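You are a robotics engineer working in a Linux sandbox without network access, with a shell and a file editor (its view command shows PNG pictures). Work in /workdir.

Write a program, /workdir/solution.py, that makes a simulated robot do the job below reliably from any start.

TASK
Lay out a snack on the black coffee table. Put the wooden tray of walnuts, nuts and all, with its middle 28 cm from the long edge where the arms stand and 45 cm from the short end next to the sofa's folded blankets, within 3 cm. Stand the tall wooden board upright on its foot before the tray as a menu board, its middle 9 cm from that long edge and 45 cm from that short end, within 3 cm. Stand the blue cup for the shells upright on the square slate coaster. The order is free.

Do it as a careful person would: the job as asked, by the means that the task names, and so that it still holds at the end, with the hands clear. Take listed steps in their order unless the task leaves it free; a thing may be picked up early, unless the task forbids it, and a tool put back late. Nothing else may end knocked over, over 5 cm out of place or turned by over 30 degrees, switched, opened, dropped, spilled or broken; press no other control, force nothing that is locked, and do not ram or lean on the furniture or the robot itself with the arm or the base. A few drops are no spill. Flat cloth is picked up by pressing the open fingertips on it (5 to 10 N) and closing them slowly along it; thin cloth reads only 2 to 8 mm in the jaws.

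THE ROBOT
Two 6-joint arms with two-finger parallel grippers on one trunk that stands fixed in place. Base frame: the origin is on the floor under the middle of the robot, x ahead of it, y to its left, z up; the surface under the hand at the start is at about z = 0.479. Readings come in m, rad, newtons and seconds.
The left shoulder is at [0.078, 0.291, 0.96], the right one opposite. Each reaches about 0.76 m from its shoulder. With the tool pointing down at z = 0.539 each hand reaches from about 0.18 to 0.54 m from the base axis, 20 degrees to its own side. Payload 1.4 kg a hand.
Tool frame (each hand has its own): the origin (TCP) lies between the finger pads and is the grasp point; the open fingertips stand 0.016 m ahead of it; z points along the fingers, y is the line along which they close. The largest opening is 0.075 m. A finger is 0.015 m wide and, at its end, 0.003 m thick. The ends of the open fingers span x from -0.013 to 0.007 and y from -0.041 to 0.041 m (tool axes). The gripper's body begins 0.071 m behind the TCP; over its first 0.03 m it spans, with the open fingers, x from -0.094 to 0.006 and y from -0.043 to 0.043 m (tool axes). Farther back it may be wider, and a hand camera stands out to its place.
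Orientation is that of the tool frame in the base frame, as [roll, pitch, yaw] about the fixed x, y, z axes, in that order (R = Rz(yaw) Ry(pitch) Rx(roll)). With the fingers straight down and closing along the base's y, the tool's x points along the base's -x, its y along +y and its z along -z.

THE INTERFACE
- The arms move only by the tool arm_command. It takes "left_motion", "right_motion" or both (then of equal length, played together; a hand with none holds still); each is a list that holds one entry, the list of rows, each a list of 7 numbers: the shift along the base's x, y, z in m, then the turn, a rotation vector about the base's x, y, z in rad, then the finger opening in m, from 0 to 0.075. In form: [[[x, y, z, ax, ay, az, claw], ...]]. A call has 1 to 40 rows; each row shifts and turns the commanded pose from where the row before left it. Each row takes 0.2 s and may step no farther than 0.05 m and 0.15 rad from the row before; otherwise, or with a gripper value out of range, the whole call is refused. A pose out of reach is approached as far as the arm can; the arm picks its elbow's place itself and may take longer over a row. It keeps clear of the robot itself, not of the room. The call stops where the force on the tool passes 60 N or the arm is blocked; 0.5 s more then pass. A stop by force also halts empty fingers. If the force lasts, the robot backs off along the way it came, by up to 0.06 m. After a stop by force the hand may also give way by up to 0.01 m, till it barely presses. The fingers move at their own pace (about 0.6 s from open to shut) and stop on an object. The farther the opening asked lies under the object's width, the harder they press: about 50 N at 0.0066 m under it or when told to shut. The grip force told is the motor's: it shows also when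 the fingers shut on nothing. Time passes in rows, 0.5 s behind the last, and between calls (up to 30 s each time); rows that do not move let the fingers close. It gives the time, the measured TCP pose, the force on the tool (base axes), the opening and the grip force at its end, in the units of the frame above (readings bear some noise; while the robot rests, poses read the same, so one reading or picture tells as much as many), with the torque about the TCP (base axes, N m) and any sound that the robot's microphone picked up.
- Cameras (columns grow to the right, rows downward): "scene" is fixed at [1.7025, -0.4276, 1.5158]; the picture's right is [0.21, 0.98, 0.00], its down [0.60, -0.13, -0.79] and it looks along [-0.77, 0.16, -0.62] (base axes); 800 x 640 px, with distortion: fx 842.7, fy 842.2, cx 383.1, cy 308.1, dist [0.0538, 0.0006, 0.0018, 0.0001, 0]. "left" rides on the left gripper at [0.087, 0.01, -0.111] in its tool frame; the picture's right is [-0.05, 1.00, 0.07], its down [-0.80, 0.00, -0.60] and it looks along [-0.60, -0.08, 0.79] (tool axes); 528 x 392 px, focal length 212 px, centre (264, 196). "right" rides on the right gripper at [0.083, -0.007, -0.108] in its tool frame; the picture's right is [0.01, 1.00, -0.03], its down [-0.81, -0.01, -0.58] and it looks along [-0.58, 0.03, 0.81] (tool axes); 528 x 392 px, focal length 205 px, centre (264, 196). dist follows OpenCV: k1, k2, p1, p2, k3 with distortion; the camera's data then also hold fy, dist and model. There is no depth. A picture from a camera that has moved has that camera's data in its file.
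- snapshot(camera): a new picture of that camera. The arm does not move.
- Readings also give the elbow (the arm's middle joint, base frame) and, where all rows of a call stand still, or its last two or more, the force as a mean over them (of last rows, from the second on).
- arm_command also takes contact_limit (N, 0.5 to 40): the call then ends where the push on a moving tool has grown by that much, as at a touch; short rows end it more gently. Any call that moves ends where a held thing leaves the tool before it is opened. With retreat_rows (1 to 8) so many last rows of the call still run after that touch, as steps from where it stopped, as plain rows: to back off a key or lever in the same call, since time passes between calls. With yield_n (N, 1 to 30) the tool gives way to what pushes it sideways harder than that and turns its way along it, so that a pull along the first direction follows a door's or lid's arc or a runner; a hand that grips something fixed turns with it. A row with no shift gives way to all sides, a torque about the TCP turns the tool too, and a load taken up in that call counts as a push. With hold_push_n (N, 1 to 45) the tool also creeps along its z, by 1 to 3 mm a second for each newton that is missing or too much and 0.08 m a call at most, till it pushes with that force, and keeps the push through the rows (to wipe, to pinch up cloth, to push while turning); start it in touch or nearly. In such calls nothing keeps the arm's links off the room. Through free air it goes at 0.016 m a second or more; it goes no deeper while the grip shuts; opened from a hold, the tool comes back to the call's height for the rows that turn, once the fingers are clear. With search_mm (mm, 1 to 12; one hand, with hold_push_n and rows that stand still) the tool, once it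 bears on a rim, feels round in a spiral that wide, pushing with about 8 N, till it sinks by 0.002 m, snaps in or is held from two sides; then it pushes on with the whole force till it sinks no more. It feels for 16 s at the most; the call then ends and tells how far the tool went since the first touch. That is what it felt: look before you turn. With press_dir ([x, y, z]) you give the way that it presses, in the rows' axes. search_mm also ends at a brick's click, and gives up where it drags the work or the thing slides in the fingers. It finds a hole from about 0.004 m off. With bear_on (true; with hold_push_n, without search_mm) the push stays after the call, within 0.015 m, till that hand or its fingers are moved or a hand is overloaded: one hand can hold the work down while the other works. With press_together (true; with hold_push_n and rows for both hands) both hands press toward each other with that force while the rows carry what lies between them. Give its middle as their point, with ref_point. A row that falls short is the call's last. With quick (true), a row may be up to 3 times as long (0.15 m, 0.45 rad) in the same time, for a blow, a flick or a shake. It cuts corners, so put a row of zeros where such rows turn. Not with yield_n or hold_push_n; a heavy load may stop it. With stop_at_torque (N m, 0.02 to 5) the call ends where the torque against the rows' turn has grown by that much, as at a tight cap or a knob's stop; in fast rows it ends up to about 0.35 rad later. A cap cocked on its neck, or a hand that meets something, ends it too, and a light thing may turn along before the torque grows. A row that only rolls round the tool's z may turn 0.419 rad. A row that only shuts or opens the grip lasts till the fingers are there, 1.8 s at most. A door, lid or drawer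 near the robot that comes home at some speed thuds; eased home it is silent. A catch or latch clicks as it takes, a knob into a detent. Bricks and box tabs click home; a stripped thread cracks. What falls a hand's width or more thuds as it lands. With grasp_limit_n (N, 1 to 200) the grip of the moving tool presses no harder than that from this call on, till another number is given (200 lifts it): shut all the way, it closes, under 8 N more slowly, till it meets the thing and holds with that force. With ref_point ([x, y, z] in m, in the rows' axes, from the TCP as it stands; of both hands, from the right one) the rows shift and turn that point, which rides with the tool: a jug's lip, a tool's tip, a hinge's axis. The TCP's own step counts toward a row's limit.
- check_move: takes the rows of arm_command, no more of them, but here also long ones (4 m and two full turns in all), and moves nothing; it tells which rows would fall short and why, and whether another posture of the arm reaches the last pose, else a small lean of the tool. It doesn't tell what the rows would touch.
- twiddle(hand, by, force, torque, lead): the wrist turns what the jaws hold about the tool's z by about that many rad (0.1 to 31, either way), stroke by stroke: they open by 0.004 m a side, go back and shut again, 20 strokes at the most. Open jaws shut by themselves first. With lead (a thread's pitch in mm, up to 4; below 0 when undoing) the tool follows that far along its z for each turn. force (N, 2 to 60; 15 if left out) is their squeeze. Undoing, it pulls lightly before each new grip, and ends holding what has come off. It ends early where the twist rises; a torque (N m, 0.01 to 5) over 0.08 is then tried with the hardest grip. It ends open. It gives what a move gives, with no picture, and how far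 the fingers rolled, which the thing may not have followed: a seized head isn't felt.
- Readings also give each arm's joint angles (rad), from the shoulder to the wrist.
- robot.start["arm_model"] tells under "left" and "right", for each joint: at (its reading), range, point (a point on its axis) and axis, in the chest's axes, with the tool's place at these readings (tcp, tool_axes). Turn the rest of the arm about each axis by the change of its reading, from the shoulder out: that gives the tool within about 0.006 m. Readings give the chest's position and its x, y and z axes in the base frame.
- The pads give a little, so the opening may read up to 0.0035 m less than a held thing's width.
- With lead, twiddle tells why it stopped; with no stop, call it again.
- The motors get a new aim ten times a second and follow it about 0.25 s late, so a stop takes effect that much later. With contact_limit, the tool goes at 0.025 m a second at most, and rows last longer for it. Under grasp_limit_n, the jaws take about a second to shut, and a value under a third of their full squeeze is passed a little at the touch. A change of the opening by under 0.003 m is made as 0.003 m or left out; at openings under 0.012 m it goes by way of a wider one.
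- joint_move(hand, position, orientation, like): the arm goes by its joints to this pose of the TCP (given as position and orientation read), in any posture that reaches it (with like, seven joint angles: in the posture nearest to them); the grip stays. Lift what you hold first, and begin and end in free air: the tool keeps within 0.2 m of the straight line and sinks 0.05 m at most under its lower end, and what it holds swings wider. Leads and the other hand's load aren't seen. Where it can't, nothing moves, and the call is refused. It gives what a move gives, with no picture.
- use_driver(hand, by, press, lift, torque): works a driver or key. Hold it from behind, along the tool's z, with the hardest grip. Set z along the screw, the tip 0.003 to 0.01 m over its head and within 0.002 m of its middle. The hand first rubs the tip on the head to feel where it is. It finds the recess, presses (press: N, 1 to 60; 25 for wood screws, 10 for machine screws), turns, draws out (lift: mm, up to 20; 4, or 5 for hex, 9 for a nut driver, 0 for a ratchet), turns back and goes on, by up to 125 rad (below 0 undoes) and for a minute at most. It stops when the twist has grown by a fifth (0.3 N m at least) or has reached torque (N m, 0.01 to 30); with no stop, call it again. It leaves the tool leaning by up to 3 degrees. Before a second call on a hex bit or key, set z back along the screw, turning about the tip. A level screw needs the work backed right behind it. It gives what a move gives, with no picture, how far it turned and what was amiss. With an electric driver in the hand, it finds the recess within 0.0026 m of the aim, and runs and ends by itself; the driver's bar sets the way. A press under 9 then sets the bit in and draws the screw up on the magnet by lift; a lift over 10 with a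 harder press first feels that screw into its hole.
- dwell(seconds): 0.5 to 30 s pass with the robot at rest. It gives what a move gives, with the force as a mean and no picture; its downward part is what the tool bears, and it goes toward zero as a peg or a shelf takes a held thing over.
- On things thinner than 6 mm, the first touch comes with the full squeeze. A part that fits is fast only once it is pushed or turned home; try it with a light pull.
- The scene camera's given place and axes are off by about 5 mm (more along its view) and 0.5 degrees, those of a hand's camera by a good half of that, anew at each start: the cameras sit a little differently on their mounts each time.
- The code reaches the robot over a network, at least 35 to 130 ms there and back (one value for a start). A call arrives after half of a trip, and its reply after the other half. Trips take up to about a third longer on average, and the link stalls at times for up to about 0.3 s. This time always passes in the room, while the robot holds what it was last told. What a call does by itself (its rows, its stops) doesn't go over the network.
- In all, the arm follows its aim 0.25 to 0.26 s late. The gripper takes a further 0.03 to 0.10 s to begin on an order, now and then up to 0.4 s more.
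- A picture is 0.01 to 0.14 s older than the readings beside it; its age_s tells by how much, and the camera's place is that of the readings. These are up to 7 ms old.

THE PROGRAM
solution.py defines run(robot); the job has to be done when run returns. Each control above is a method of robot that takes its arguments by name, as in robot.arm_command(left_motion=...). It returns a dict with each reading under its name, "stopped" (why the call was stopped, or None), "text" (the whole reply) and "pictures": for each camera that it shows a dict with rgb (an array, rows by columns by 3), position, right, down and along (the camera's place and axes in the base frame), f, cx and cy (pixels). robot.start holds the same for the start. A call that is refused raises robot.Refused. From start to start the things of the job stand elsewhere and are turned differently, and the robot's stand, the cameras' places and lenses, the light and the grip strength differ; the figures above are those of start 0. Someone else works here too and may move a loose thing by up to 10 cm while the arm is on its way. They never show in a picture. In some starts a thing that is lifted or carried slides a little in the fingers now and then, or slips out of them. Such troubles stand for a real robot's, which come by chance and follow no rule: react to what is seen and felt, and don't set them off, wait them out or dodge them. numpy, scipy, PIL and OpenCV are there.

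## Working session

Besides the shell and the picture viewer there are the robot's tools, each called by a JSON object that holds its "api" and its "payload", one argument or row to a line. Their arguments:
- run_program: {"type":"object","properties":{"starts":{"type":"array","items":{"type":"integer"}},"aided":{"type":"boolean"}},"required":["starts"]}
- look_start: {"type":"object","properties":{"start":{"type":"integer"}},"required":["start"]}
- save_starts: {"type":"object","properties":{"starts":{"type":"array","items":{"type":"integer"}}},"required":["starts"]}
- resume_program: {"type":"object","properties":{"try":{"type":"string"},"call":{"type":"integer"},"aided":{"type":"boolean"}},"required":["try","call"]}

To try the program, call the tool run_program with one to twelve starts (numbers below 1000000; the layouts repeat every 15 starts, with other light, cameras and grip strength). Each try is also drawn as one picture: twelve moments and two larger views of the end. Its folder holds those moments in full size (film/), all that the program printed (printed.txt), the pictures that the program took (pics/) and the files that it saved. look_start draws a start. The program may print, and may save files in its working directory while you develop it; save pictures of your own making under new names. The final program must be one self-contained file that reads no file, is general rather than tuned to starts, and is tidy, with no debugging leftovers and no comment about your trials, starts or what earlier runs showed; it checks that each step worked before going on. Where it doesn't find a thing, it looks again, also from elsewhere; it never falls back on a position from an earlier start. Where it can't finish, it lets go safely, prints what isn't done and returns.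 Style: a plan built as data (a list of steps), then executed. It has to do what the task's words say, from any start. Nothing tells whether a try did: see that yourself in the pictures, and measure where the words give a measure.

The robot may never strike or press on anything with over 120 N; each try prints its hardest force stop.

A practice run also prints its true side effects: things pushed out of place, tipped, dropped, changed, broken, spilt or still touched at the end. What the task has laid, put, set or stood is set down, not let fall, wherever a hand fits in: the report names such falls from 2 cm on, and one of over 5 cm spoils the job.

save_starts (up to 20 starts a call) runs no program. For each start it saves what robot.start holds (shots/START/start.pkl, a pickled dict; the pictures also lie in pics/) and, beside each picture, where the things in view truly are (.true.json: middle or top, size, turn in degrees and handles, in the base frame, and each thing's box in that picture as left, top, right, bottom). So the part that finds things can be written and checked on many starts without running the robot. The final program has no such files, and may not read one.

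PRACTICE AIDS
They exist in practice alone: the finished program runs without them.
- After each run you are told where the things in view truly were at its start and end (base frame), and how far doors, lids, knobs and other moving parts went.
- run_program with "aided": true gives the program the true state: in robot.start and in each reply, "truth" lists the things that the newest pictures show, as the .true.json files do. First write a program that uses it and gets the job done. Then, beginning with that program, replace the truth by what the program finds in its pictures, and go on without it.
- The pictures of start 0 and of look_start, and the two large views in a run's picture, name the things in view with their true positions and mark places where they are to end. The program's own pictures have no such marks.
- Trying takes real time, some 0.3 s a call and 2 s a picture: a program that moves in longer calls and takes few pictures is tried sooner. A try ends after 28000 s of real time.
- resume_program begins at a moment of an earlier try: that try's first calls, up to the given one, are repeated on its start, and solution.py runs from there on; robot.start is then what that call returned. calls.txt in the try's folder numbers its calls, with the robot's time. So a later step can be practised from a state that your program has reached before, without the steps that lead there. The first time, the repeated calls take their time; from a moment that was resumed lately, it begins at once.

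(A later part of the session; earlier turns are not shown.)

{"api": "run_program", "payload": {
  "starts": [23,27,18,12,33,42],
  "aided": true
}}

```text
start 23: the program ran to its end; ended at 299 s after 268 calls; force stops 0; side effects: none; picture: runs/015_start23/film.png
truly, at the start (base frame, m): nut tray middle [0.611, -0.116, 0.498], turned -84.0 degrees; bread board on its foot middle [0.392, 0.409, 0.66], turned 6.0 degrees; stoneware cup middle [0.479, -0.25, 0.526], turned 72.0 degrees; slate coaster middle [0.427, -0.089, 0.486], turned 42.0 degrees; walnut middle [0.575, -0.187, 0.505], turned 36.0 degrees; walnut middle [0.57, -0.143, 0.505], turned -4.0 degrees; walnut middle [0.565, -0.099, 0.504], turned -44.0 degrees; walnut middle [0.56, -0.055, 0.505], turned -84.0 degrees; walnut middle [0.618, -0.182, 0.505], turned -164.0 degrees; walnut middle [0.615, -0.138, 0.505], turned 156.0 degrees; walnut middle [0.609, -0.094, 0.505], turned 116.0 degrees; walnut middle [0.604, -0.05, 0.505], turned 76.0 degrees; walnut middle [0.662, -0.177, 0.505], turned -4.0 degrees; walnut middle [0.658, -0.133, 0.505], turned -44.0 degrees; key fob middle [0.742, -0.152, 0.573], turned -84.0 degrees; walnut middle [0.652, -0.09, 0.505], turned -84.0 degrees
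truly, at the end (base frame, m): nut tray middle [0.556, 0.125, 0.498], turned -83.0 degrees; coffee table top top [0.65, -0.016, 0.483], turned -84.0 degrees; bread board on its foot middle [0.364, 0.104, 0.66], turned -84.0 degrees; stoneware cup middle [0.424, -0.089, 0.532], turned 74.0 degrees; slate coaster middle [0.427, -0.089, 0.486], turned 42.0 degrees
truly, parts that move: keepsake box hasp turns from 0 (shut) to 100 (open) degrees: -0 at the start, -0 to -0 on the way, -0 at the end
tray: done, 3 mm from its mark
cup: done, 3 mm from its mark
board: done, 4 mm from its mark

start 27: the program ran to its end; ended at 339 s after 288 calls; force stops 0; side effects: none; picture: runs/015_start27/film.png
truly, at the start (base frame, m): nut tray middle [0.61, -0.184, 0.492], turned -95.0 degrees; coffee table top top [0.668, -0.093, 0.477], turned -95.0 degrees; bread board on its foot middle [0.57, 0.362, 0.661], turned -5.0 degrees; stoneware cup middle [0.333, -0.245, 0.52], turned -16.0 degrees; slate coaster middle [0.469, -0.135, 0.48], turned -87.0 degrees; picture book middle [0.445, -0.518, 0.482], turned -100.0 degrees
truly, at the end (base frame, m): nut tray middle [0.591, 0.068, 0.492], turned -94.0 degrees; coffee table top top [0.668, -0.093, 0.477], turned -95.0 degrees; bread board on its foot middle [0.41, 0.084, 0.661], turned -95.0 degrees; stoneware cup middle [0.465, -0.12, 0.526], turned -15.0 degrees; slate coaster middle [0.473, -0.124, 0.48], turned -96.0 degrees
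truly, parts that move: keepsake box hasp turns from 0 (shut) to 100 (open) degrees: -0 at the start, -0 to -0 on the way, -0 at the end
tray: the right arm stopped in row 4 (right hand): the held thing left the tool; the commanded pose is now the measured one; looking again
tray: done, 12 mm from its mark
cup: done, 2 mm from its mark
board: done, 6 mm from its mark

start 18: the program ran to its end; ended at 232 s after 207 calls; force stops 0; side effects: none; picture: runs/015_start18/film.png
truly, at the start (base frame, m): nut tray middle [0.551, -0.244, 0.503], turned -94.0 degrees; coffee table top top [0.608, -0.152, 0.488], turned -94.0 degrees; bread board on its foot middle [0.539, 0.315, 0.66], turned -4.0 degrees; stoneware cup middle [0.375, -0.387, 0.53], turned 173.0 degrees; slate coaster middle [0.293, -0.218, 0.49], turned -75.0 degrees; walnut middle [0.503, -0.306, 0.509], turned 26.0 degrees; walnut middle [0.506, -0.262, 0.509], turned -14.0 degrees; walnut middle [0.509, -0.218, 0.509], turned -54.0 degrees; walnut middle [0.546, -0.309, 0.509], turned -174.0 degrees; walnut middle [0.551, -0.266, 0.509], turned 146.0 degrees; walnut middle [0.553, -0.222, 0.509], turned 106.0 degrees; walnut middle [0.513, -0.174, 0.51], turned -94.0 degrees; key fob middle [0.683, -0.289, 0.57], turned -94.0 degrees; walnut middle [0.59, -0.313, 0.509], turned -14.0 degrees; walnut middle [0.594, -0.269, 0.51], turned -54.0 degrees; walnut middle [0.556, -0.177, 0.51], turned 66.0 degrees
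truly, at the end (base frame, m): nut tray middle [0.543, 0.011, 0.503], turned -93.0 degrees; coffee table top top [0.608, -0.152, 0.488], turned -94.0 degrees; bread board on its foot middle [0.351, 0.018, 0.66], turned -95.0 degrees; stoneware cup middle [0.285, -0.217, 0.536], turned 176.0 degrees; slate coaster middle [0.293, -0.218, 0.49], turned -75.0 degrees
truly, parts that move: keepsake box hasp turns from 0 (shut) to 100 (open) degrees: -0 at the start, -0 to -0 on the way, -0 at the end
tray: done, 3 mm from its mark
cup: done, 3 mm from its mark
board: done, 12 mm from its mark

start 12: the program ran to its end; ended at 365 s after 323 calls; force stops 0; side effects: none; picture: runs/015_start12/film.png
truly, at the start (base frame, m): nut tray middle [0.61, -0.184, 0.492], turned -95.0 degrees; coffee table top top [0.668, -0.093, 0.477], turned -95.0 degrees; bread board on its foot middle [0.57, 0.362, 0.661], turned -5.0 degrees; stoneware cup middle [0.333, -0.245, 0.52], turned -16.0 degrees; slate coaster middle [0.469, -0.135, 0.48], turned -87.0 degrees; walnut middle [0.564, -0.202, 0.499], turned -15.0 degrees; walnut middle [0.568, -0.158, 0.499], turned -55.0 degrees; walnut middle [0.561, -0.246, 0.499], turned 25.0 degrees; walnut middle [0.572, -0.114, 0.499], turned -95.0 degrees; walnut middle [0.609, -0.206, 0.499], turned 145.0 degrees; walnut middle [0.611, -0.162, 0.499], turned 105.0 degrees; walnut middle [0.604, -0.249, 0.499], turned -175.0 degrees; walnut middle [0.616, -0.118, 0.499], turned 65.0 degrees; walnut middle [0.652, -0.209, 0.499], turned -55.0 degrees; walnut middle [0.655, -0.166, 0.499], turned -95.0 degrees; walnut middle [0.648, -0.253, 0.499], turned -15.0 degrees
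truly, at the end (base frame, m): nut tray middle [0.59, 0.067, 0.492], turned -94.0 degrees; coffee table top top [0.668, -0.093, 0.477], turned -95.0 degrees; bread board on its foot middle [0.412, 0.078, 0.661], turned -95.0 degrees; stoneware cup middle [0.494, -0.132, 0.526], turned -34.0 degrees; slate coaster middle [0.498, -0.133, 0.48], turned -62.0 degrees
truly, parts that move: keepsake box hasp turns from 0 (shut) to 100 (open) degrees: -0 at the start, -0 to -0 on the way, -0 at the end
cup: the cup has slid in the fingers; looking again
board: the left arm stopped in row 11 (left hand): the held thing left the tool; the commanded pose is now the measured one; looking again
tray: done, 11 mm from its mark
cup: done, 2 mm from its mark
board: done, 4 mm from its mark

start 33: the program ran to its end; ended at 229 s after 198 calls; force stops 0; side effects: none; picture: runs/015_start33/film.png
truly, at the start (base frame, m): nut tray middle [0.551, -0.244, 0.503], turned -94.0 degrees; coffee table top top [0.608, -0.152, 0.488], turned -94.0 degrees; bread board on its foot middle [0.539, 0.315, 0.66], turned -4.0 degrees; stoneware cup middle [0.375, -0.387, 0.53], turned 173.0 degrees; slate coaster middle [0.293, -0.218, 0.49], turned -75.0 degrees; walnut middle [0.509, -0.218, 0.509], turned -54.0 degrees; walnut middle [0.506, -0.262, 0.509], turned -14.0 degrees; walnut middle [0.513, -0.174, 0.51], turned -94.0 degrees; walnut middle [0.503, -0.306, 0.509], turned 26.0 degrees; walnut middle [0.553, -0.222, 0.509], turned 106.0 degrees; walnut middle [0.551, -0.266, 0.509], turned 146.0 degrees; walnut middle [0.556, -0.177, 0.51], turned 66.0 degrees; walnut middle [0.546, -0.309, 0.509], turned -174.0 degrees
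truly, at the end (base frame, m): nut tray middle [0.542, 0.007, 0.503], turned -94.0 degrees; coffee table top top [0.608, -0.152, 0.488], turned -94.0 degrees; bread board on its foot middle [0.348, 0.02, 0.66], turned -94.0 degrees; stoneware cup middle [0.288, -0.219, 0.536], turned 160.0 degrees; slate coaster middle [0.293, -0.218, 0.49], turned -75.0 degrees
truly, parts that move: keepsake box hasp turns from 0 (shut) to 100 (open) degrees: -0 at the start, -0 to -0 on the way, -0 at the end
tray: done, 3 mm from its mark
cup: done, 5 mm from its mark
board: done, 9 mm from its mark

start 42: the program ran to its end; ended at 363 s after 324 calls; force stops 0; side effects: none; picture: runs/015_start42/film.png
truly, at the start (base frame, m): nut tray middle [0.61, -0.184, 0.492], turned -95.0 degrees; coffee table top top [0.668, -0.093, 0.477], turned -95.0 degrees; bread board on its foot middle [0.57, 0.362, 0.661], turned -5.0 degrees; stoneware cup middle [0.333, -0.245, 0.52], turned -16.0 degrees; slate coaster middle [0.469, -0.135, 0.48], turned -87.0 degrees; walnut middle [0.564, -0.202, 0.499], turned -15.0 degrees; walnut middle [0.561, -0.246, 0.499], turned 25.0 degrees; walnut middle [0.568, -0.158, 0.499], turned -55.0 degrees; walnut middle [0.572, -0.114, 0.499], turned -95.0 degrees; walnut middle [0.609, -0.206, 0.499], turned 145.0 degrees; walnut middle [0.604, -0.249, 0.499], turned -175.0 degrees; walnut middle [0.611, -0.162, 0.499], turned 105.0 degrees; walnut middle [0.616, -0.118, 0.499], turned 65.0 degrees; key fob middle [0.736, -0.238, 0.564], turned -95.0 degrees; walnut middle [0.652, -0.209, 0.499], turned -55.0 degrees; walnut middle [0.648, -0.253, 0.499], turned -15.0 degrees
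truly, at the end (base frame, m): nut tray middle [0.591, 0.067, 0.492], turned -95.0 degrees; coffee table top top [0.668, -0.093, 0.477], turned -95.0 degrees; bread board on its foot middle [0.41, 0.08, 0.661], turned -96.0 degrees; stoneware cup middle [0.466, -0.134, 0.526], turned -12.0 degrees; slate coaster middle [0.469, -0.135, 0.48], turned -87.0 degrees
truly, parts that move: keepsake box hasp turns from 0 (shut) to 100 (open) degrees: -0 at the start, -0 to -0 on the way, -0 at the end
board: the fingers do not get down on the board; looking again
board: the fingers do not get down on the board; looking again
board: the fingers do not get down on the board; looking again
board: the fingers do not get down on the board; looking again
tray: done, 11 mm from its mark
cup: done, 1 mm from its mark
board: done, 9 mm from its mark
```

```bash
cd /workdir && ls && wc -l dev/p*.py && ls runs 2>/dev/null | tail -20
```

```text
dev
dev_bak1
dev_bak2
pics
runs
shots
solution.py
start0
view
   92 dev/p1_base.py
  285 dev/p2_view.py
  247 dev/p3_things.py
  265 dev/p4_arm.py
  140 dev/p5_room.py
  192 dev/p6_plan.py
  317 dev/p7_do.py
 1538 total
012_start6
012_start7
013_start10
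013_start11
013_start12
013_start17
013_start23
013_start9
014_start18
014_start20
014_start23
014_start27
014_start29
014_start32
015_start12
015_start18
015_start23
015_start27
015_start33
015_start42
```

```bash
cd /workdir && cat dev/p4_arm.py dev/p7_do.py
```

```text
# ---------------------------------------------------------------- the arms

FINGERS_DOWN = np.diag([-1.0, 1.0, -1.0])
WIDE_OPEN = 0.075
FINGERTIP = 0.016                       # ahead of the grasp point
MOST_ROWS = 40
LONGEST_ROW = (0.048, 0.145)            # shift and turn
JOINTS = [0, 1, 3, 4, 5, 6]             # the third of the seven readings is not a joint
STIFFNESS = (80.0, 80.0, 25.0, 25.0)    # N m per rad: shoulder, elbow, wrist pitch, wrist yaw
TRAVEL_HEIGHT = TABLE_Z_ROUGHLY + 0.48  # above everything on the table
PARKING_BEARING = 65 * DEG
FINGER_CORNERS = np.array([(5, 0, 14), (12, 0, -55), (5, 4, 14), (7.6, 6, -12), (12, 19, -55),
                           (-8, 0, 12), (-36, 0, -30), (12, 20, -67), (12, 0, -67)]) / 1000
FINGER_EDGES = ((0, 1), (2, 3), (3, 4), (5, 6), (7, 8))


class Trouble(Exception):
    """A step did not work out as planned."""


def pointing(heading, pitch):
    """Tool axes with the fingers down, the camera behind the heading and the tips swung ahead by pitch."""
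    return turn(UP * heading) @ turn((0, -pitch, 0)) @ FINGERS_DOWN


def gripper_solids(opening):
    """Convex parts that enclose the gripper, in the tool frame."""
    def tapered(*levels):
        return np.array([(x, y, z) for z, xs, ys in levels for x in xs for y in ys])

    inner, outer = opening / 2 - 0.0015, opening / 2 + 0.022
    finger = tapered((0.017, (-0.012, 0.007), (inner, inner + 0.006)), (-0.06, (-0.07, 0.014), (inner, outer)))
    slides = tapered(*((z, (-0.095, 0.014), (-max(outer, 0.046), max(outer, 0.046))) for z in (-0.062, -0.08)))
    body = tapered(*((z, (-0.095, 0.006), (-0.045, 0.045)) for z in (-0.07, -0.14)))
    return [finger, finger * (1, -1, 1), slides, body]


class Arm:
    """One arm: its reach and bulk, and its motions in true poses rather than in read ones."""

    def __init__(self, robot, side):
        self.robot, self.side = robot, side
        self._learn_links(robot.start)
        self.note(robot.start)
        self.command, self.opening = self.read, WIDE_OPEN
        self.error = np.zeros(6)        # shift and turn from the read pose of the tool to the true one
        self.load, self.load_at = 0.0, np.zeros(3)      # weight carried, and where in the tool frame
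        self.may_lean = 0.0
        picture = robot.start["pictures"][side]
        self.mount = self.read.inverse() @ View(picture).pose
        self.mount_places = []
        self.first_view = self.look(picture)

    def _learn_links(self, start):
        model = start["arm_model"][self.side]
        points = np.array(model["point"])[JOINTS]
        tcp, axes = np.array(model["tcp"]), np.array(model["tool_axes"])
        self.limits = np.array(model["range"])[JOINTS]
        self.hub = np.array([*points[0, :2], points[1, 2]]) + start["chest position"]
        self.shoulder_offset = length(points[1, :2] - points[0, :2])
        self.upper, self.fore = length(np.diff(points[1:4], axis=0))
        self.wrist = np.array([(points[5] - tcp) @ axes[0], 0, (points[4] - tcp) @ axes[2]])
        self.neck = abs((points[4] - points[3]) @ axes[2])

    def _aim_camera(self, view):
        """Corrects the camera's place on the hand by where the picture shows the fingers."""
        finger = FINGER_CORNERS + (0, self.width / 2, 0)
        corners = np.vstack([finger, finger * (1, -1, 1)])
        edges = [Edge(a + first, b + first, "crease") for first in (0, len(finger)) for a, b in FINGER_EDGES]
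        shift, evidence, _ = fit_edges(view.moved(self.mount @ view.pose.inverse()), lambda x: corners - x,
                                       lambda x: edges, [0.003] * 3, (10, 5, 3, 2))
        if evidence > 0.25:
            self.mount_places.append(self.mount.pos + shift)
            self.mount = Pose(np.median(self.mount_places, axis=0), self.mount.rot)

    def note(self, reply):
        orientation = Rotation.from_euler("xyz", reply[f"{self.side}_orientation"])
        self.read = Pose(reply[f"{self.side}_position"], orientation.as_matrix())
        self.width = reply[f"{self.side}_grip_width"]

    @property
    def tool(self):
        """Where the tool truly is."""
        return nudge(self.error, self.read.pos) @ self.read

    def reading(self, tool):
        """What the pose reads when the tool truly is there."""
        return nudge(-self.error, tool.pos) @ tool

    def posture(self, tool):
        """For a tool pose: the leeway left to the arm (m; below 0 it is out of reach) and its joints' places."""
        wrist = tool(self.wrist)
        out = (wrist - self.hub) * (1, 1, 0)
        out /= length(out)
        across = np.cross(UP, out)
        ahead = tool.rot[:, 2] - across * (tool.rot[:, 2] @ across)
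        ahead /= length(ahead)
        back = np.cross(across, ahead)
        shoulder, knuckle = self.hub + self.shoulder_offset * out, wrist - self.neck * ahead
        way = knuckle - shoulder
        span = min(length(way), self.upper + self.fore - 1e-4)
        lift = np.arctan2(way @ out, way[2]) - np.arccos(
            np.clip((self.upper ** 2 + span ** 2 - self.fore ** 2) / (2 * self.upper * span), -1, 1))
        elbow = shoulder + self.upper * (np.sin(lift) * out + np.cos(lift) * UP)
        bend = np.arctan2(np.cross(knuckle - elbow, ahead) @ across, (knuckle - elbow) @ ahead)
        roll = np.arccos(np.clip(back @ tool.rot[:, 0], -1, 1))
        angles_left = (self.limits[1, 1] - lift, self.limits[3, 1] - abs(bend - 0.24), self.limits[5, 1] - roll)
        leeway = min(self.upper + self.fore - length(way), 0.1 * min(angles_left))
        return leeway, (shoulder, elbow, knuckle, wrist, wrist - 0.055 * back)

    def bulk(self, tool, opening):
        """Balls (x, y, z, radius) that fill the arm at a tool pose; the last two are the fingertips."""
        _, (shoulder, elbow, knuckle, wrist, motor) = self.posture(tool)
        half = opening / 2
        groups = [
            (np.linspace(shoulder, elbow, 5), 0.05),
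            (np.linspace(elbow, knuckle, 8), 0.04),
            ([wrist, motor, tool((-0.044, 0, -0.11))], 0.042),
            (tool([self.mount.pos + (0.008, 0, -0.01)]), 0.025),
            (tool(np.linspace((0, 0, -0.12), self.mount.pos, 4)), 0.012),
            (tool([(x, y * max(half + 0.012, 0.033), -0.076) for x in (-0.084, -0.044, -0.002)
                   for y in (-1, -0.5, 0, 0.5, 1)]), 0.016),
            (tool([(x, y * (half + 0.005), -0.035) for x in (-0.032, 0) for y in (-1, 1)]), 0.011),
            (tool([(-0.003, y * (half + 0.002), 0.008) for y in (-1, 1)]), 0.009),
        ]
        return np.array([(*point, radius) for points, radius in groups for point in points])

    def solids(self, own_camera):
        """Convex solids that hide the room from this arm's own camera, or from another one."""
        if own_camera:
            return [self.tool(solid) for solid in gripper_solids(self.width)]
        ball = np.vstack([ring(1, 0, 8), ring(0.6, 0.85, 8), ring(0.6, -0.85, 8)])
        return [row[:3] + (row[3] + 0.006) * ball for row in self.bulk(self.tool, self.width)]

    def look(self, picture=None):
        view = View(picture or self.robot.snapshot(camera=self.side)["pictures"][self.side])
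        if self.opening and len(self.mount_places) < 7:
            self._aim_camera(view)
        view.pose = self.tool @ self.mount
        return view.without(self.solids(own_camera=True))

    def sag(self, tool):
        """Shift and turn of the tool for each newton that it carries."""
        _, (shoulder, elbow, knuckle, wrist, motor) = self.posture(tool)
        across = np.cross(UP, shoulder - self.hub)
        sag = np.zeros(6)
        for joint, axis, stiffness in zip((shoulder, elbow, knuckle, wrist), [across] * 3 + [motor - wrist], STIFFNESS):
            axis = axis / length(axis)
            give = axis * (np.cross(tool(self.load_at) - joint, -UP) @ axis) / stiffness
            sag += np.r_[np.cross(give, tool.pos - joint), give]
        return sag

    def _send(self, rows, openings=None):
        openings = [self.opening] * len(rows) if openings is None else openings
        rows = [[*map(float, row), float(opening)] for row, opening in zip(rows, openings)]
        reply = self.robot.arm_command(**{f"{self.side}_motion": [rows]})
        self.note(reply)
        self.reply = reply; dbg_call(self, rows, reply) #DBG
        return reply["stopped"] or ("is out of reach" if "out of reach" in reply["text"] else None)

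    def _command_for(self, pose):
        read = self.reading(pose)
        return nudge(-self.load * self.sag(read), read.pos) @ read

    def leaning(self, pose, most):
        """The pose with the fingertips swung outward along their closing line as far as reach demands."""
        closing = pose.rot[:, 1] * (1, 1, 0)
        axis = np.cross(closing, UP) / length(closing) * np.sign(closing @ (pose.pos - self.hub))
        for angle in np.arange(0, most + DEG / 4, DEG / 2):
            leant = Pose(pose.pos, turn(angle * axis) @ pose.rot)
            if self.posture(leant)[0] > 0.004:
                break
        return leant

    def _within_reach(self, pose):
        """The pose, leant as far as allowed and then drawn in by as much as the arm is too short for it."""
        pose = self.leaning(pose, self.may_lean)
        _, (shoulder, _, knuckle, _, _) = self.posture(pose)
        out = (knuckle - shoulder) * (1, 1, 0)
        farthest = np.sqrt(max((self.upper + self.fore - 0.001) ** 2 - (knuckle - shoulder)[2] ** 2, 0))
        return pose.shifted(out * min(0, farthest / length(out) - 1))

    def _follow(self, aims, speed):
        """Runs straight through commanded poses, easing into and out of each. Raises Trouble if stopped."""
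        poses = [self.command]
        for aim in aims:
            start = poses[-1]
            distance, angle = start.gap(aim)
            count = int(np.ceil(max(distance / (0.2 * speed), angle / min(0.13, 1.2 * speed), 0.1)))
            steps = np.ones(count) if count < 2 else np.r_[0.3, 0.7, np.ones(count - 2), 0.7, 0.3]
            for share in np.cumsum(steps) / steps.sum():
                last, pose = poses[-1], self._within_reach(start.toward(aim, share))
                rows = 1 + int(np.divide(last.gap(pose), LONGEST_ROW).max())
                poses += [last.toward(pose, (row + 1) / rows) for row in range(rows)]
        for begin in range(0, len(poses) - 1, MOST_ROWS):
            part = list(itertools.pairwise(poses[begin:begin + MOST_ROWS + 1]))
            stopped = self._send([[*(b.pos - a.pos), *turn_vector(b.rot @ a.rot.T)] for a, b in part])
            self.command = part[-1][1]
            if stopped:
                way = [a.toward(b, share) for a, b in part for share in np.linspace(0, 1, 11)]
                reached = min(way, key=lambda pose: np.dot(pose.gap(self.read), (1, 0.1)))
                self.command = self.read if "the measured one" in stopped else reached
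                raise Trouble(f"the {self.side} arm {stopped}")

    def move(self, *poses, speed=0.2):
        """Takes the tool along straight lines through the true poses."""
        self._follow([self._command_for(pose) for pose in poses], speed)

    def edge_to(self, pose, speed):
        """Moves by what the tool lacks of the pose, which keeps the allowance for the joints' friction."""
        here, aim = self._command_for(self.tool), self._command_for(pose)
        self._follow([Pose(self.command.pos + aim.pos - here.pos, aim.rot @ here.rot.T @ self.command.rot)], speed)

    def lower(self, pose, speed=0.04, slack=0.02):
        """Steers down to the pose in short steps, or until the tool has stayed behind them by the slack."""
        lag = self.tool.pos[2] - self.command.pos[2]
        for _ in range(12):
            left = self.tool.pos[2] - pose.pos[2]
            if left < 0.002 or self.tool.pos[2] - self.command.pos[2] > lag + slack:
                return
            self.edge_to(pose.shifted(UP * (left - left / np.ceil(left / 0.009))), speed)
            dbg('  lower', (self.tool.pos - pose.pos) * 1000, self.tool.gap(pose)[1] / DEG) #DBG

    def check_lag(self):
        if self.command.gap(self._command_for(self.tool))[0] > 0.05:
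            raise Trouble(f"the {self.side} arm falls short of its aim")

    def grip(self, opening):
        """Opens or shuts the fingers a little at a time."""
        count = int(np.clip(abs(opening - self.width) / 0.005, 1, 8))
        openings = np.r_[np.linspace(self.width, opening, count + 1)[1:], opening, opening]
        self.opening = opening
        openings = np.clip(openings[(openings > 0.012) | (openings == opening)], 0, WIDE_OPEN)
        self._send(np.zeros((len(openings), 6)), openings)

    def bearing(self, tool):
        way = tool.pos - self.hub
        return np.arctan2(way[1], way[0])

    def aloft(self, bearing):
        """The pose in which the hand travels at this bearing from the shoulder."""
        place = self.hub[:2] + 0.37 * np.array([np.cos(bearing), np.sin(bearing)])
        return Pose((*place, TRAVEL_HEIGHT), pointing(bearing, 20 * DEG))

    def swing(self, bearing, *then):
        """Draws the hand up, swings it round to the bearing and goes on through further poses."""
        first = self.bearing(self.tool)
        bearings = np.linspace(first, bearing, 2 + int(abs(bearing - first) / (60 * DEG)))
        self.move(*map(self.aloft, bearings), *then)
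        distance, angle = self.command.gap(self.read)
        if distance > 0.016 or angle > 3 * DEG:     # a stop has shifted the robot's own commanded pose
            dbg('RESYNC', distance, angle / DEG) #DBG
            aim, self.command = self.command, self.read
            self._follow([[aim]], 0.1)

    def rise(self, height):
        if self.tool.pos[2] < height:
            self.move(Pose((*self.tool.pos[:2], height), self.tool.rot), speed=0.08)

    def park(self):
        bearing = PARKING_BEARING * np.sign(self.hub[1])
        if self.tool.gap(self.aloft(bearing))[0] > 0.05:
            self.swing(bearing)


# ---------------------------------------------------------------- carrying a transfer out

class Transfer:
    """One hand takes one thing, carries it low over the table and sets it down."""

    def __init__(self, room, name, grasp, place, onto=None):
        """The place moves along with the thing named by `onto`, if any."""
        self.room, self.name, self.handling = room, name, HANDLING[name]
        self.arm, self.grasp = grasp.arm, grasp.pose
        self.place, self.onto = place, onto

    @property
    def thing(self):
        return self.room.things[self.name]

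    def goal(self):
        if not self.onto:
            return self.place
        self.room.expect([self.onto])
        return Pose(self.room.things[self.onto].top, self.place.rot)

    def run(self):
        try:
            self.approach()
            self.take()
            self.carry()
            self.set_down(self.goal())
        finally:
            self.withdraw()

    def sight(self, roughly_known):
        """Measures the standing thing from the hand, and gives the picture."""
        expected = self.thing
        view = self.room.locate(self.arm, roughly_known=roughly_known)
        seen = fit_thing(view, expected, shift=(0.01, 0.01, 0.0015), lean=self.handling.wobble / 5,
                         resize=True, reaches=(20, 12, 6, 3, 2))
        dbg_view('sight', view, self.room, seen); dbg('  sight', (seen.pose.pos - expected.pose.pos) * 1000, seen.pose.tilt / DEG, seen.evidence) #DBG
        if seen.evidence < 0.27 or seen.pose.gap(expected.pose)[0] > 0.025:
            raise Trouble(f"the {self.name} is not under the hand")
        self.room.things[self.name] = replace(seen, evidence=expected.evidence)
        return view

    def approach(self):
        arm, room, around, expected = self.arm, self.room, self.room.others(), self.thing
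        hover = (self.thing.pose @ self.grasp).shifted(UP * HOVER)
        arm.opening, arm.may_lean = self.handling.opening, self.handling.tip
        arm.swing(arm.bearing(hover), hover)
        room.review(room.overview())
        room.expect([self.name])
        for name in room.moved(around):
            raise Trouble(f"the {name} has been moved")
        room.things[self.name] = expected
        view = self.sight(roughly_known=False)
        if self.name == "tray":
            self.avoid_nuts(find_nuts(view, self.thing))

        just_above = UP * (self.handling.depth + FINGERTIP + 0.008)
        arm.edge_to((self.thing.pose @ self.grasp).shifted(just_above + UP * 0.024), speed=0.07)
        self.sight(roughly_known=True)
        aim = (self.thing.pose @ self.grasp).shifted(just_above)
        arm.lower(aim)
        if arm.tool.gap(aim)[0] > self.handling.opening / 3:
            raise Trouble(f"the hand does not get over the {self.name}")

    def avoid_nuts(self, nuts):
        """Slides the grasp along the rim to where the inner finger has the most room."""
        closing = self.grasp.rot[:, 1]
        along = np.cross(UP, closing)
        finger = self.grasp((-0.003, -np.sign(self.grasp.pos @ closing) * 0.012, 0.006))

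        def merit(shift):
            places = finger + np.outer(shift + np.array([-0.008, 0, 0.008]), along)
            return length((nuts[:, None] - places)[..., :2]).min(initial=NUT_RADIUS + 0.008) - 0.25 * abs(shift)

        shift = max(np.arange(-0.026, 0.027, 0.002), key=merit)
        dbg('  nuts', len(nuts), shift, merit(shift) * 1000) #DBG
        self.grasp = self.grasp.shifted(shift * along)

    def take(self):
        arm, aim = self.arm, self.thing.pose @ self.grasp
        arm.lower(aim, slack=0.008)
        dbg('  miss', (arm.tool.pos - aim.pos) * 1000) #DBG
        if arm.tool.gap(aim)[0] > 0.011:
            raise Trouble(f"the fingers do not get down on the {self.name}")
        arm.grip(0.0)
        dbg_truth('shut', self) #DBG
        self.check_hold()

        # The fingers centre the wall between them; along it the hold is where they closed.
        miss = self.grasp.inverse()(self.thing.pose.inverse()(arm.tool.pos))
        self.grasp = self.grasp @ Pose(miss * (1, 0, 1))
        lifted = Planner(self.room, self.name).carried(self.thing.pose) @ self.grasp
        arm.load, arm.load_at = self.handling.weight, self.grasp.inverse()(UP * self.thing.size[2] / 2)
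        arm.move(lifted, speed=0.04)
        dbg('  lift', (arm.tool.pos - lifted.pos) * 1000, turn_vector(arm.tool.rot @ lifted.rot.T) / DEG) #DBG

    def check_hold(self):
        low, high = self.handling.widths
        if not low < self.arm.width < high:
            raise Trouble(f"the fingers do not hold the {self.name}")

    def follow_hand(self):
        self.room.things[self.name] = self.thing.at(self.arm.tool @ self.grasp.inverse())

    def refit(self, view, may_slide, **options):
        """The held thing fitted to the picture, from wherever it may have slid down to in the fingers."""
        slides = np.arange(4 if may_slide else 1) / 4 * (self.handling.depth + FINGERTIP)
        fits = [fit_thing(view, self.thing.at(self.thing.pose.shifted(-UP * slide)), **options) for slide in slides]
        return max(fits, key=lambda fit: fit.evidence - 4 * fit.pose.gap(self.thing.pose)[0])

    def watch(self):
        """Measures where the hand is and how the thing sits in the fingers."""
        room, arm, wobble = self.room, self.arm, self.handling.wobble
        self.check_hold()
        self.follow_hand()
        overview = room.overview()
        room.review(overview, held=self.name)
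        view = room.locate(arm, held=self.name, roughly_known=True)
        self.follow_hand()
        if wobble:
            seen = self.refit(view, may_slide=True, shift=(0.003,) * 3, lean=wobble, yaw=0.05, reaches=(20, 10, 5, 3, 2))
            dbg_view('held', view, room, seen); dbg('  held', (seen.pose.pos - self.thing.pose.pos) * 1000, turn_vector(seen.pose.rot @ self.thing.pose.rot.T) / DEG, seen.evidence) #DBG
            if seen.evidence > 0.25:
                self.grasp = seen.pose.inverse() @ arm.tool
                self.follow_hand()

        # The scene camera tells best where it is over the table, and how far a thing that hangs straight has slid.
        seen = self.refit(room.alone(overview, self.name), may_slide=not wobble,
                          shift=(0.005, 0.005, 0 if wobble else 0.005), yaw=0, reaches=(10, 5, 2, 2))
        dbg('  scene', (seen.pose.pos - self.thing.pose.pos) * 1000, seen.evidence) #DBG
        if seen.evidence > 0.22:
            shift = seen.pose.pos - self.thing.pose.pos
            arm.error[:2] += shift[:2]
            self.grasp = self.grasp.shifted(-UP * shift[2])
            self.follow_hand()
        dbg_truth('watch', self) #DBG

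    def carry(self):
        """Goes toward the goal in short steps, each of which makes up for the last, and looks again after a few."""
        arm, room, first_hold = self.arm, self.room, self.grasp
        planner, path = None, []
        for _ in range(50):
            self.watch()
            if not planner or room.moved(planner.obstacles):
                planner = Planner(room, self.name)
                path = planner.path(arm, self.grasp, self.goal())
            if not path:
                return
            if self.grasp.pos[2] > self.thing.size[2] + 0.005 or self.grasp.gap(first_hold)[1] > 12 * DEG:
                raise Trouble(f"the {self.name} has slid in the fingers")
            arm.check_lag()
            lifted = planner.carried(self.thing.pose)
            if self.thing.pose.pos[2] < lifted.pos[2] - 0.006:
                path.insert(0, lifted)
            width = arm.width
            for _ in path[:3]:
                pose = path.pop(0)
                arm.edge_to(pose @ self.grasp, speed=0.065)
                dbg('  step', (arm.tool.pos - (pose @ self.grasp).pos) * 1000, arm.tool.gap(pose @ self.grasp)[1] / DEG) #DBG
                self.follow_hand()
                felt_a_change = abs(arm.width - width) > 0.0002 or arm.tool.gap(pose @ self.grasp)[0] > 0.007
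                if felt_a_change or planner.nearness_to_coaster(pose) == 1:
                    break
        raise Trouble(f"the {self.name} does not get to its place")

    def set_down(self, place):
        """Lowers the thing, hands its weight over to what is under it and feels that it is borne."""
        arm, aim = self.arm, place @ self.grasp
        arm.lower(aim, speed=0.025)
        dbg_truth('low', self) #DBG
        arm.load = 0.0
        arm.move(aim.shifted(-UP * 0.003), speed=0.03)
        for _ in range(6):
            height = arm.tool.pos[2]
            arm.edge_to(Pose((*arm.tool.pos[:2], height - 0.004), arm.tool.rot), speed=0.02)
            dbg('  feel', (arm.tool.pos - aim.pos) * 1000, (height - arm.tool.pos[2]) * 1000, arm.reply[arm.side + '_ft_force']) #DBG
            if height - arm.tool.pos[2] < 0.002:
                break
        arm.move(Pose(arm.tool.pos - UP * 0.002, aim.rot), speed=0.03)
        dbg_truth('set', self) #DBG
        self.follow_hand()
        arm.grip(self.handling.opening)

    def withdraw(self):
        """Leaves the thing standing, wherever it has got to, and takes the hand away."""
        arm, table = self.arm, self.room.table
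        if not arm.opening:
            if arm.load and arm.width > self.handling.widths[0]:
                self.follow_hand()
                with contextlib.suppress(Trouble):
                    self.set_down(Pose.level(*self.thing.pose.pos[:2], table.pos[2], self.thing.pose.yaw))
            arm.load = 0.0
            arm.grip(self.handling.opening)
        self.room.things[self.name] = self.thing.at(self.room.standing(self.name, self.thing.pose))
        arm.rise(table.pos[2] + self.thing.size[2] + HOVER)
        dbg_truth('free', self) #DBG
        arm.park()


# ---------------------------------------------------------------- the job

@dataclass(frozen=True)
class Step:
    """Where one thing is to stand: on another one, or by its middle's distances from the table's edges."""
    name: str
    onto: str = None
    from_edge: float = 0.0      # the long edge where the arms stand
    from_end: float = 0.0       # the short end next to the blankets
    turns: tuple = ((0, 0.0),)  # (degrees against the table, cost)
    within: float = 0.02
    leeway: float = 0.01        # by how much the aim may give way to reach and to neighbours

    @property
    def needs(self):
        return [name for name in (self.name, self.onto) if name]

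    def middle(self, room):
        if self.onto:
            return room.things[self.onto].top
        u, v = TABLE_HALF + LEG_OVERHANG
        return room.table((self.from_edge - u, v - self.from_end, 0))

    def goals(self, room):
        """The (pose, cost) pairs that would do, the best first."""
        middle, thing = self.middle(room), room.things[self.name]
        yaw = room.table.yaw if thing.kind.period else thing.pose.yaw
        shifts = [(np.zeros(3), 0.0)]
        if not self.onto:
            shifts += [(room.table.rot @ shift, 1.0) for shift in ring(self.leeway, 0, 8)]
        return [(Pose.level(*(middle + shift), yaw + degrees * DEG), cost + extra)
                for shift, extra in shifts for degrees, cost in self.turns]

    def miss(self, room):
        return length((room.things[self.name].pose.pos - self.middle(room))[:2])

    def done(self, room):
        return room.missing.isdisjoint(self.needs) and self.miss(room) < self.within


def either_way(*turns):
    return tuple((degrees + half, cost) for degrees, cost in turns for half in (0, 180))


PLAN = [
    Step("tray", from_edge=0.28, from_end=0.45, turns=either_way((0, 0), (-10, 2), (10, 2))),
    Step("cup", onto="coaster", within=0.016, turns=((0, 0), (-30, 0.3), (30, 0.3), (-60, 1), (60, 1))),
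    Step("board", from_edge=0.09, from_end=0.45, turns=either_way((0, 0), (-30, 5), (30, 5), (-60, 8), (60, 8))),
]
OUT_OF_THE_WAY = [      # for a thing that blocks the step of another
    Step("board", from_edge=0.15, from_end=0.13, turns=either_way((90, 0), (0, 1)), leeway=0.04),
    Step("cup", from_edge=0.08, from_end=0.82, turns=((0, 0), (-40, 0.3), (40, 0.3)), leeway=0.02),
]
ATTEMPTS = 7
ROUNDS = 3


def next_transfer(room, step, failed):
    """What to move next for the step: (step served, grasp, place, whether it is only a stopover)."""
    choice = Planner(room, step.name).transfer(step.goals(room), failed)
    if choice:
        return step, *choice
    for aside in OUT_OF_THE_WAY:
        if (aside.name != step.name and aside.name in room.things
                and Planner(room, step.name, ignoring=aside.name).transfer(step.goals(room))):
            choice = Planner(room, aside.name).transfer(aside.goals(room))
            if choice:
                return aside, *choice
    return None


def carry_out(room, step):
    """Works on a step until the cameras show it done or the attempts are used up."""
    failed = []
    for _ in range(ATTEMPTS):
        room.survey(step.needs)
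        dbg('STEP', step.name, 'miss', step.miss(room) * 1000) #DBG
        if step.done(room):
            return
        choice = next_transfer(room, step, failed)
        if not choice:
            raise Trouble(f"no hand has a clear way to move the {step.name}")
        served, grasp, place, stopover = choice
        dbg(' plan', served.name, grasp.arm.side, room.table.inverse()(place.pos) * 1000, stopover, grasp.pose.pos * 1000, 180 - grasp.pose.tilt / DEG, [int(grasp.arm.posture(grasp.arm.reading(p @ grasp.pose))[0] * 1000) for p in (room.things[served.name].pose, place)]) #DBG
        try:
            Transfer(room, served.name, grasp, place, None if stopover else served.onto).run()
        except Trouble as trouble:
            print(f"{served.name}: {trouble}; looking again")
            failed.append(grasp)


def run(robot):
    arms = [Arm(robot, "right"), Arm(robot, "left")]
    room = Room(robot, arms)
    try:
        for arm in arms:
            arm.rise(TRAVEL_HEIGHT - 0.04)
            arm.park()
        room.find_table()
        for arm in arms:
            room.locate(arm, arm.first_view)
        for _ in range(ROUNDS):
            for step in PLAN:
                try:
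                    carry_out(room, step)
                except Trouble as trouble:
                    print(f"{step.name}: {trouble}")
            room.survey([])
            if all(step.done(room) for step in PLAN):
                break
    except (Trouble, robot.Refused) as trouble:
        print(f"stopping: {trouble}")
    for step in PLAN:
        if step.done(room):
            print(f"{step.name}: done, {1000 * step.miss(room):.0f} mm from its mark")
        else:
            print(f"{step.name}: NOT done")
    dbg_end(robot) #DBG
```

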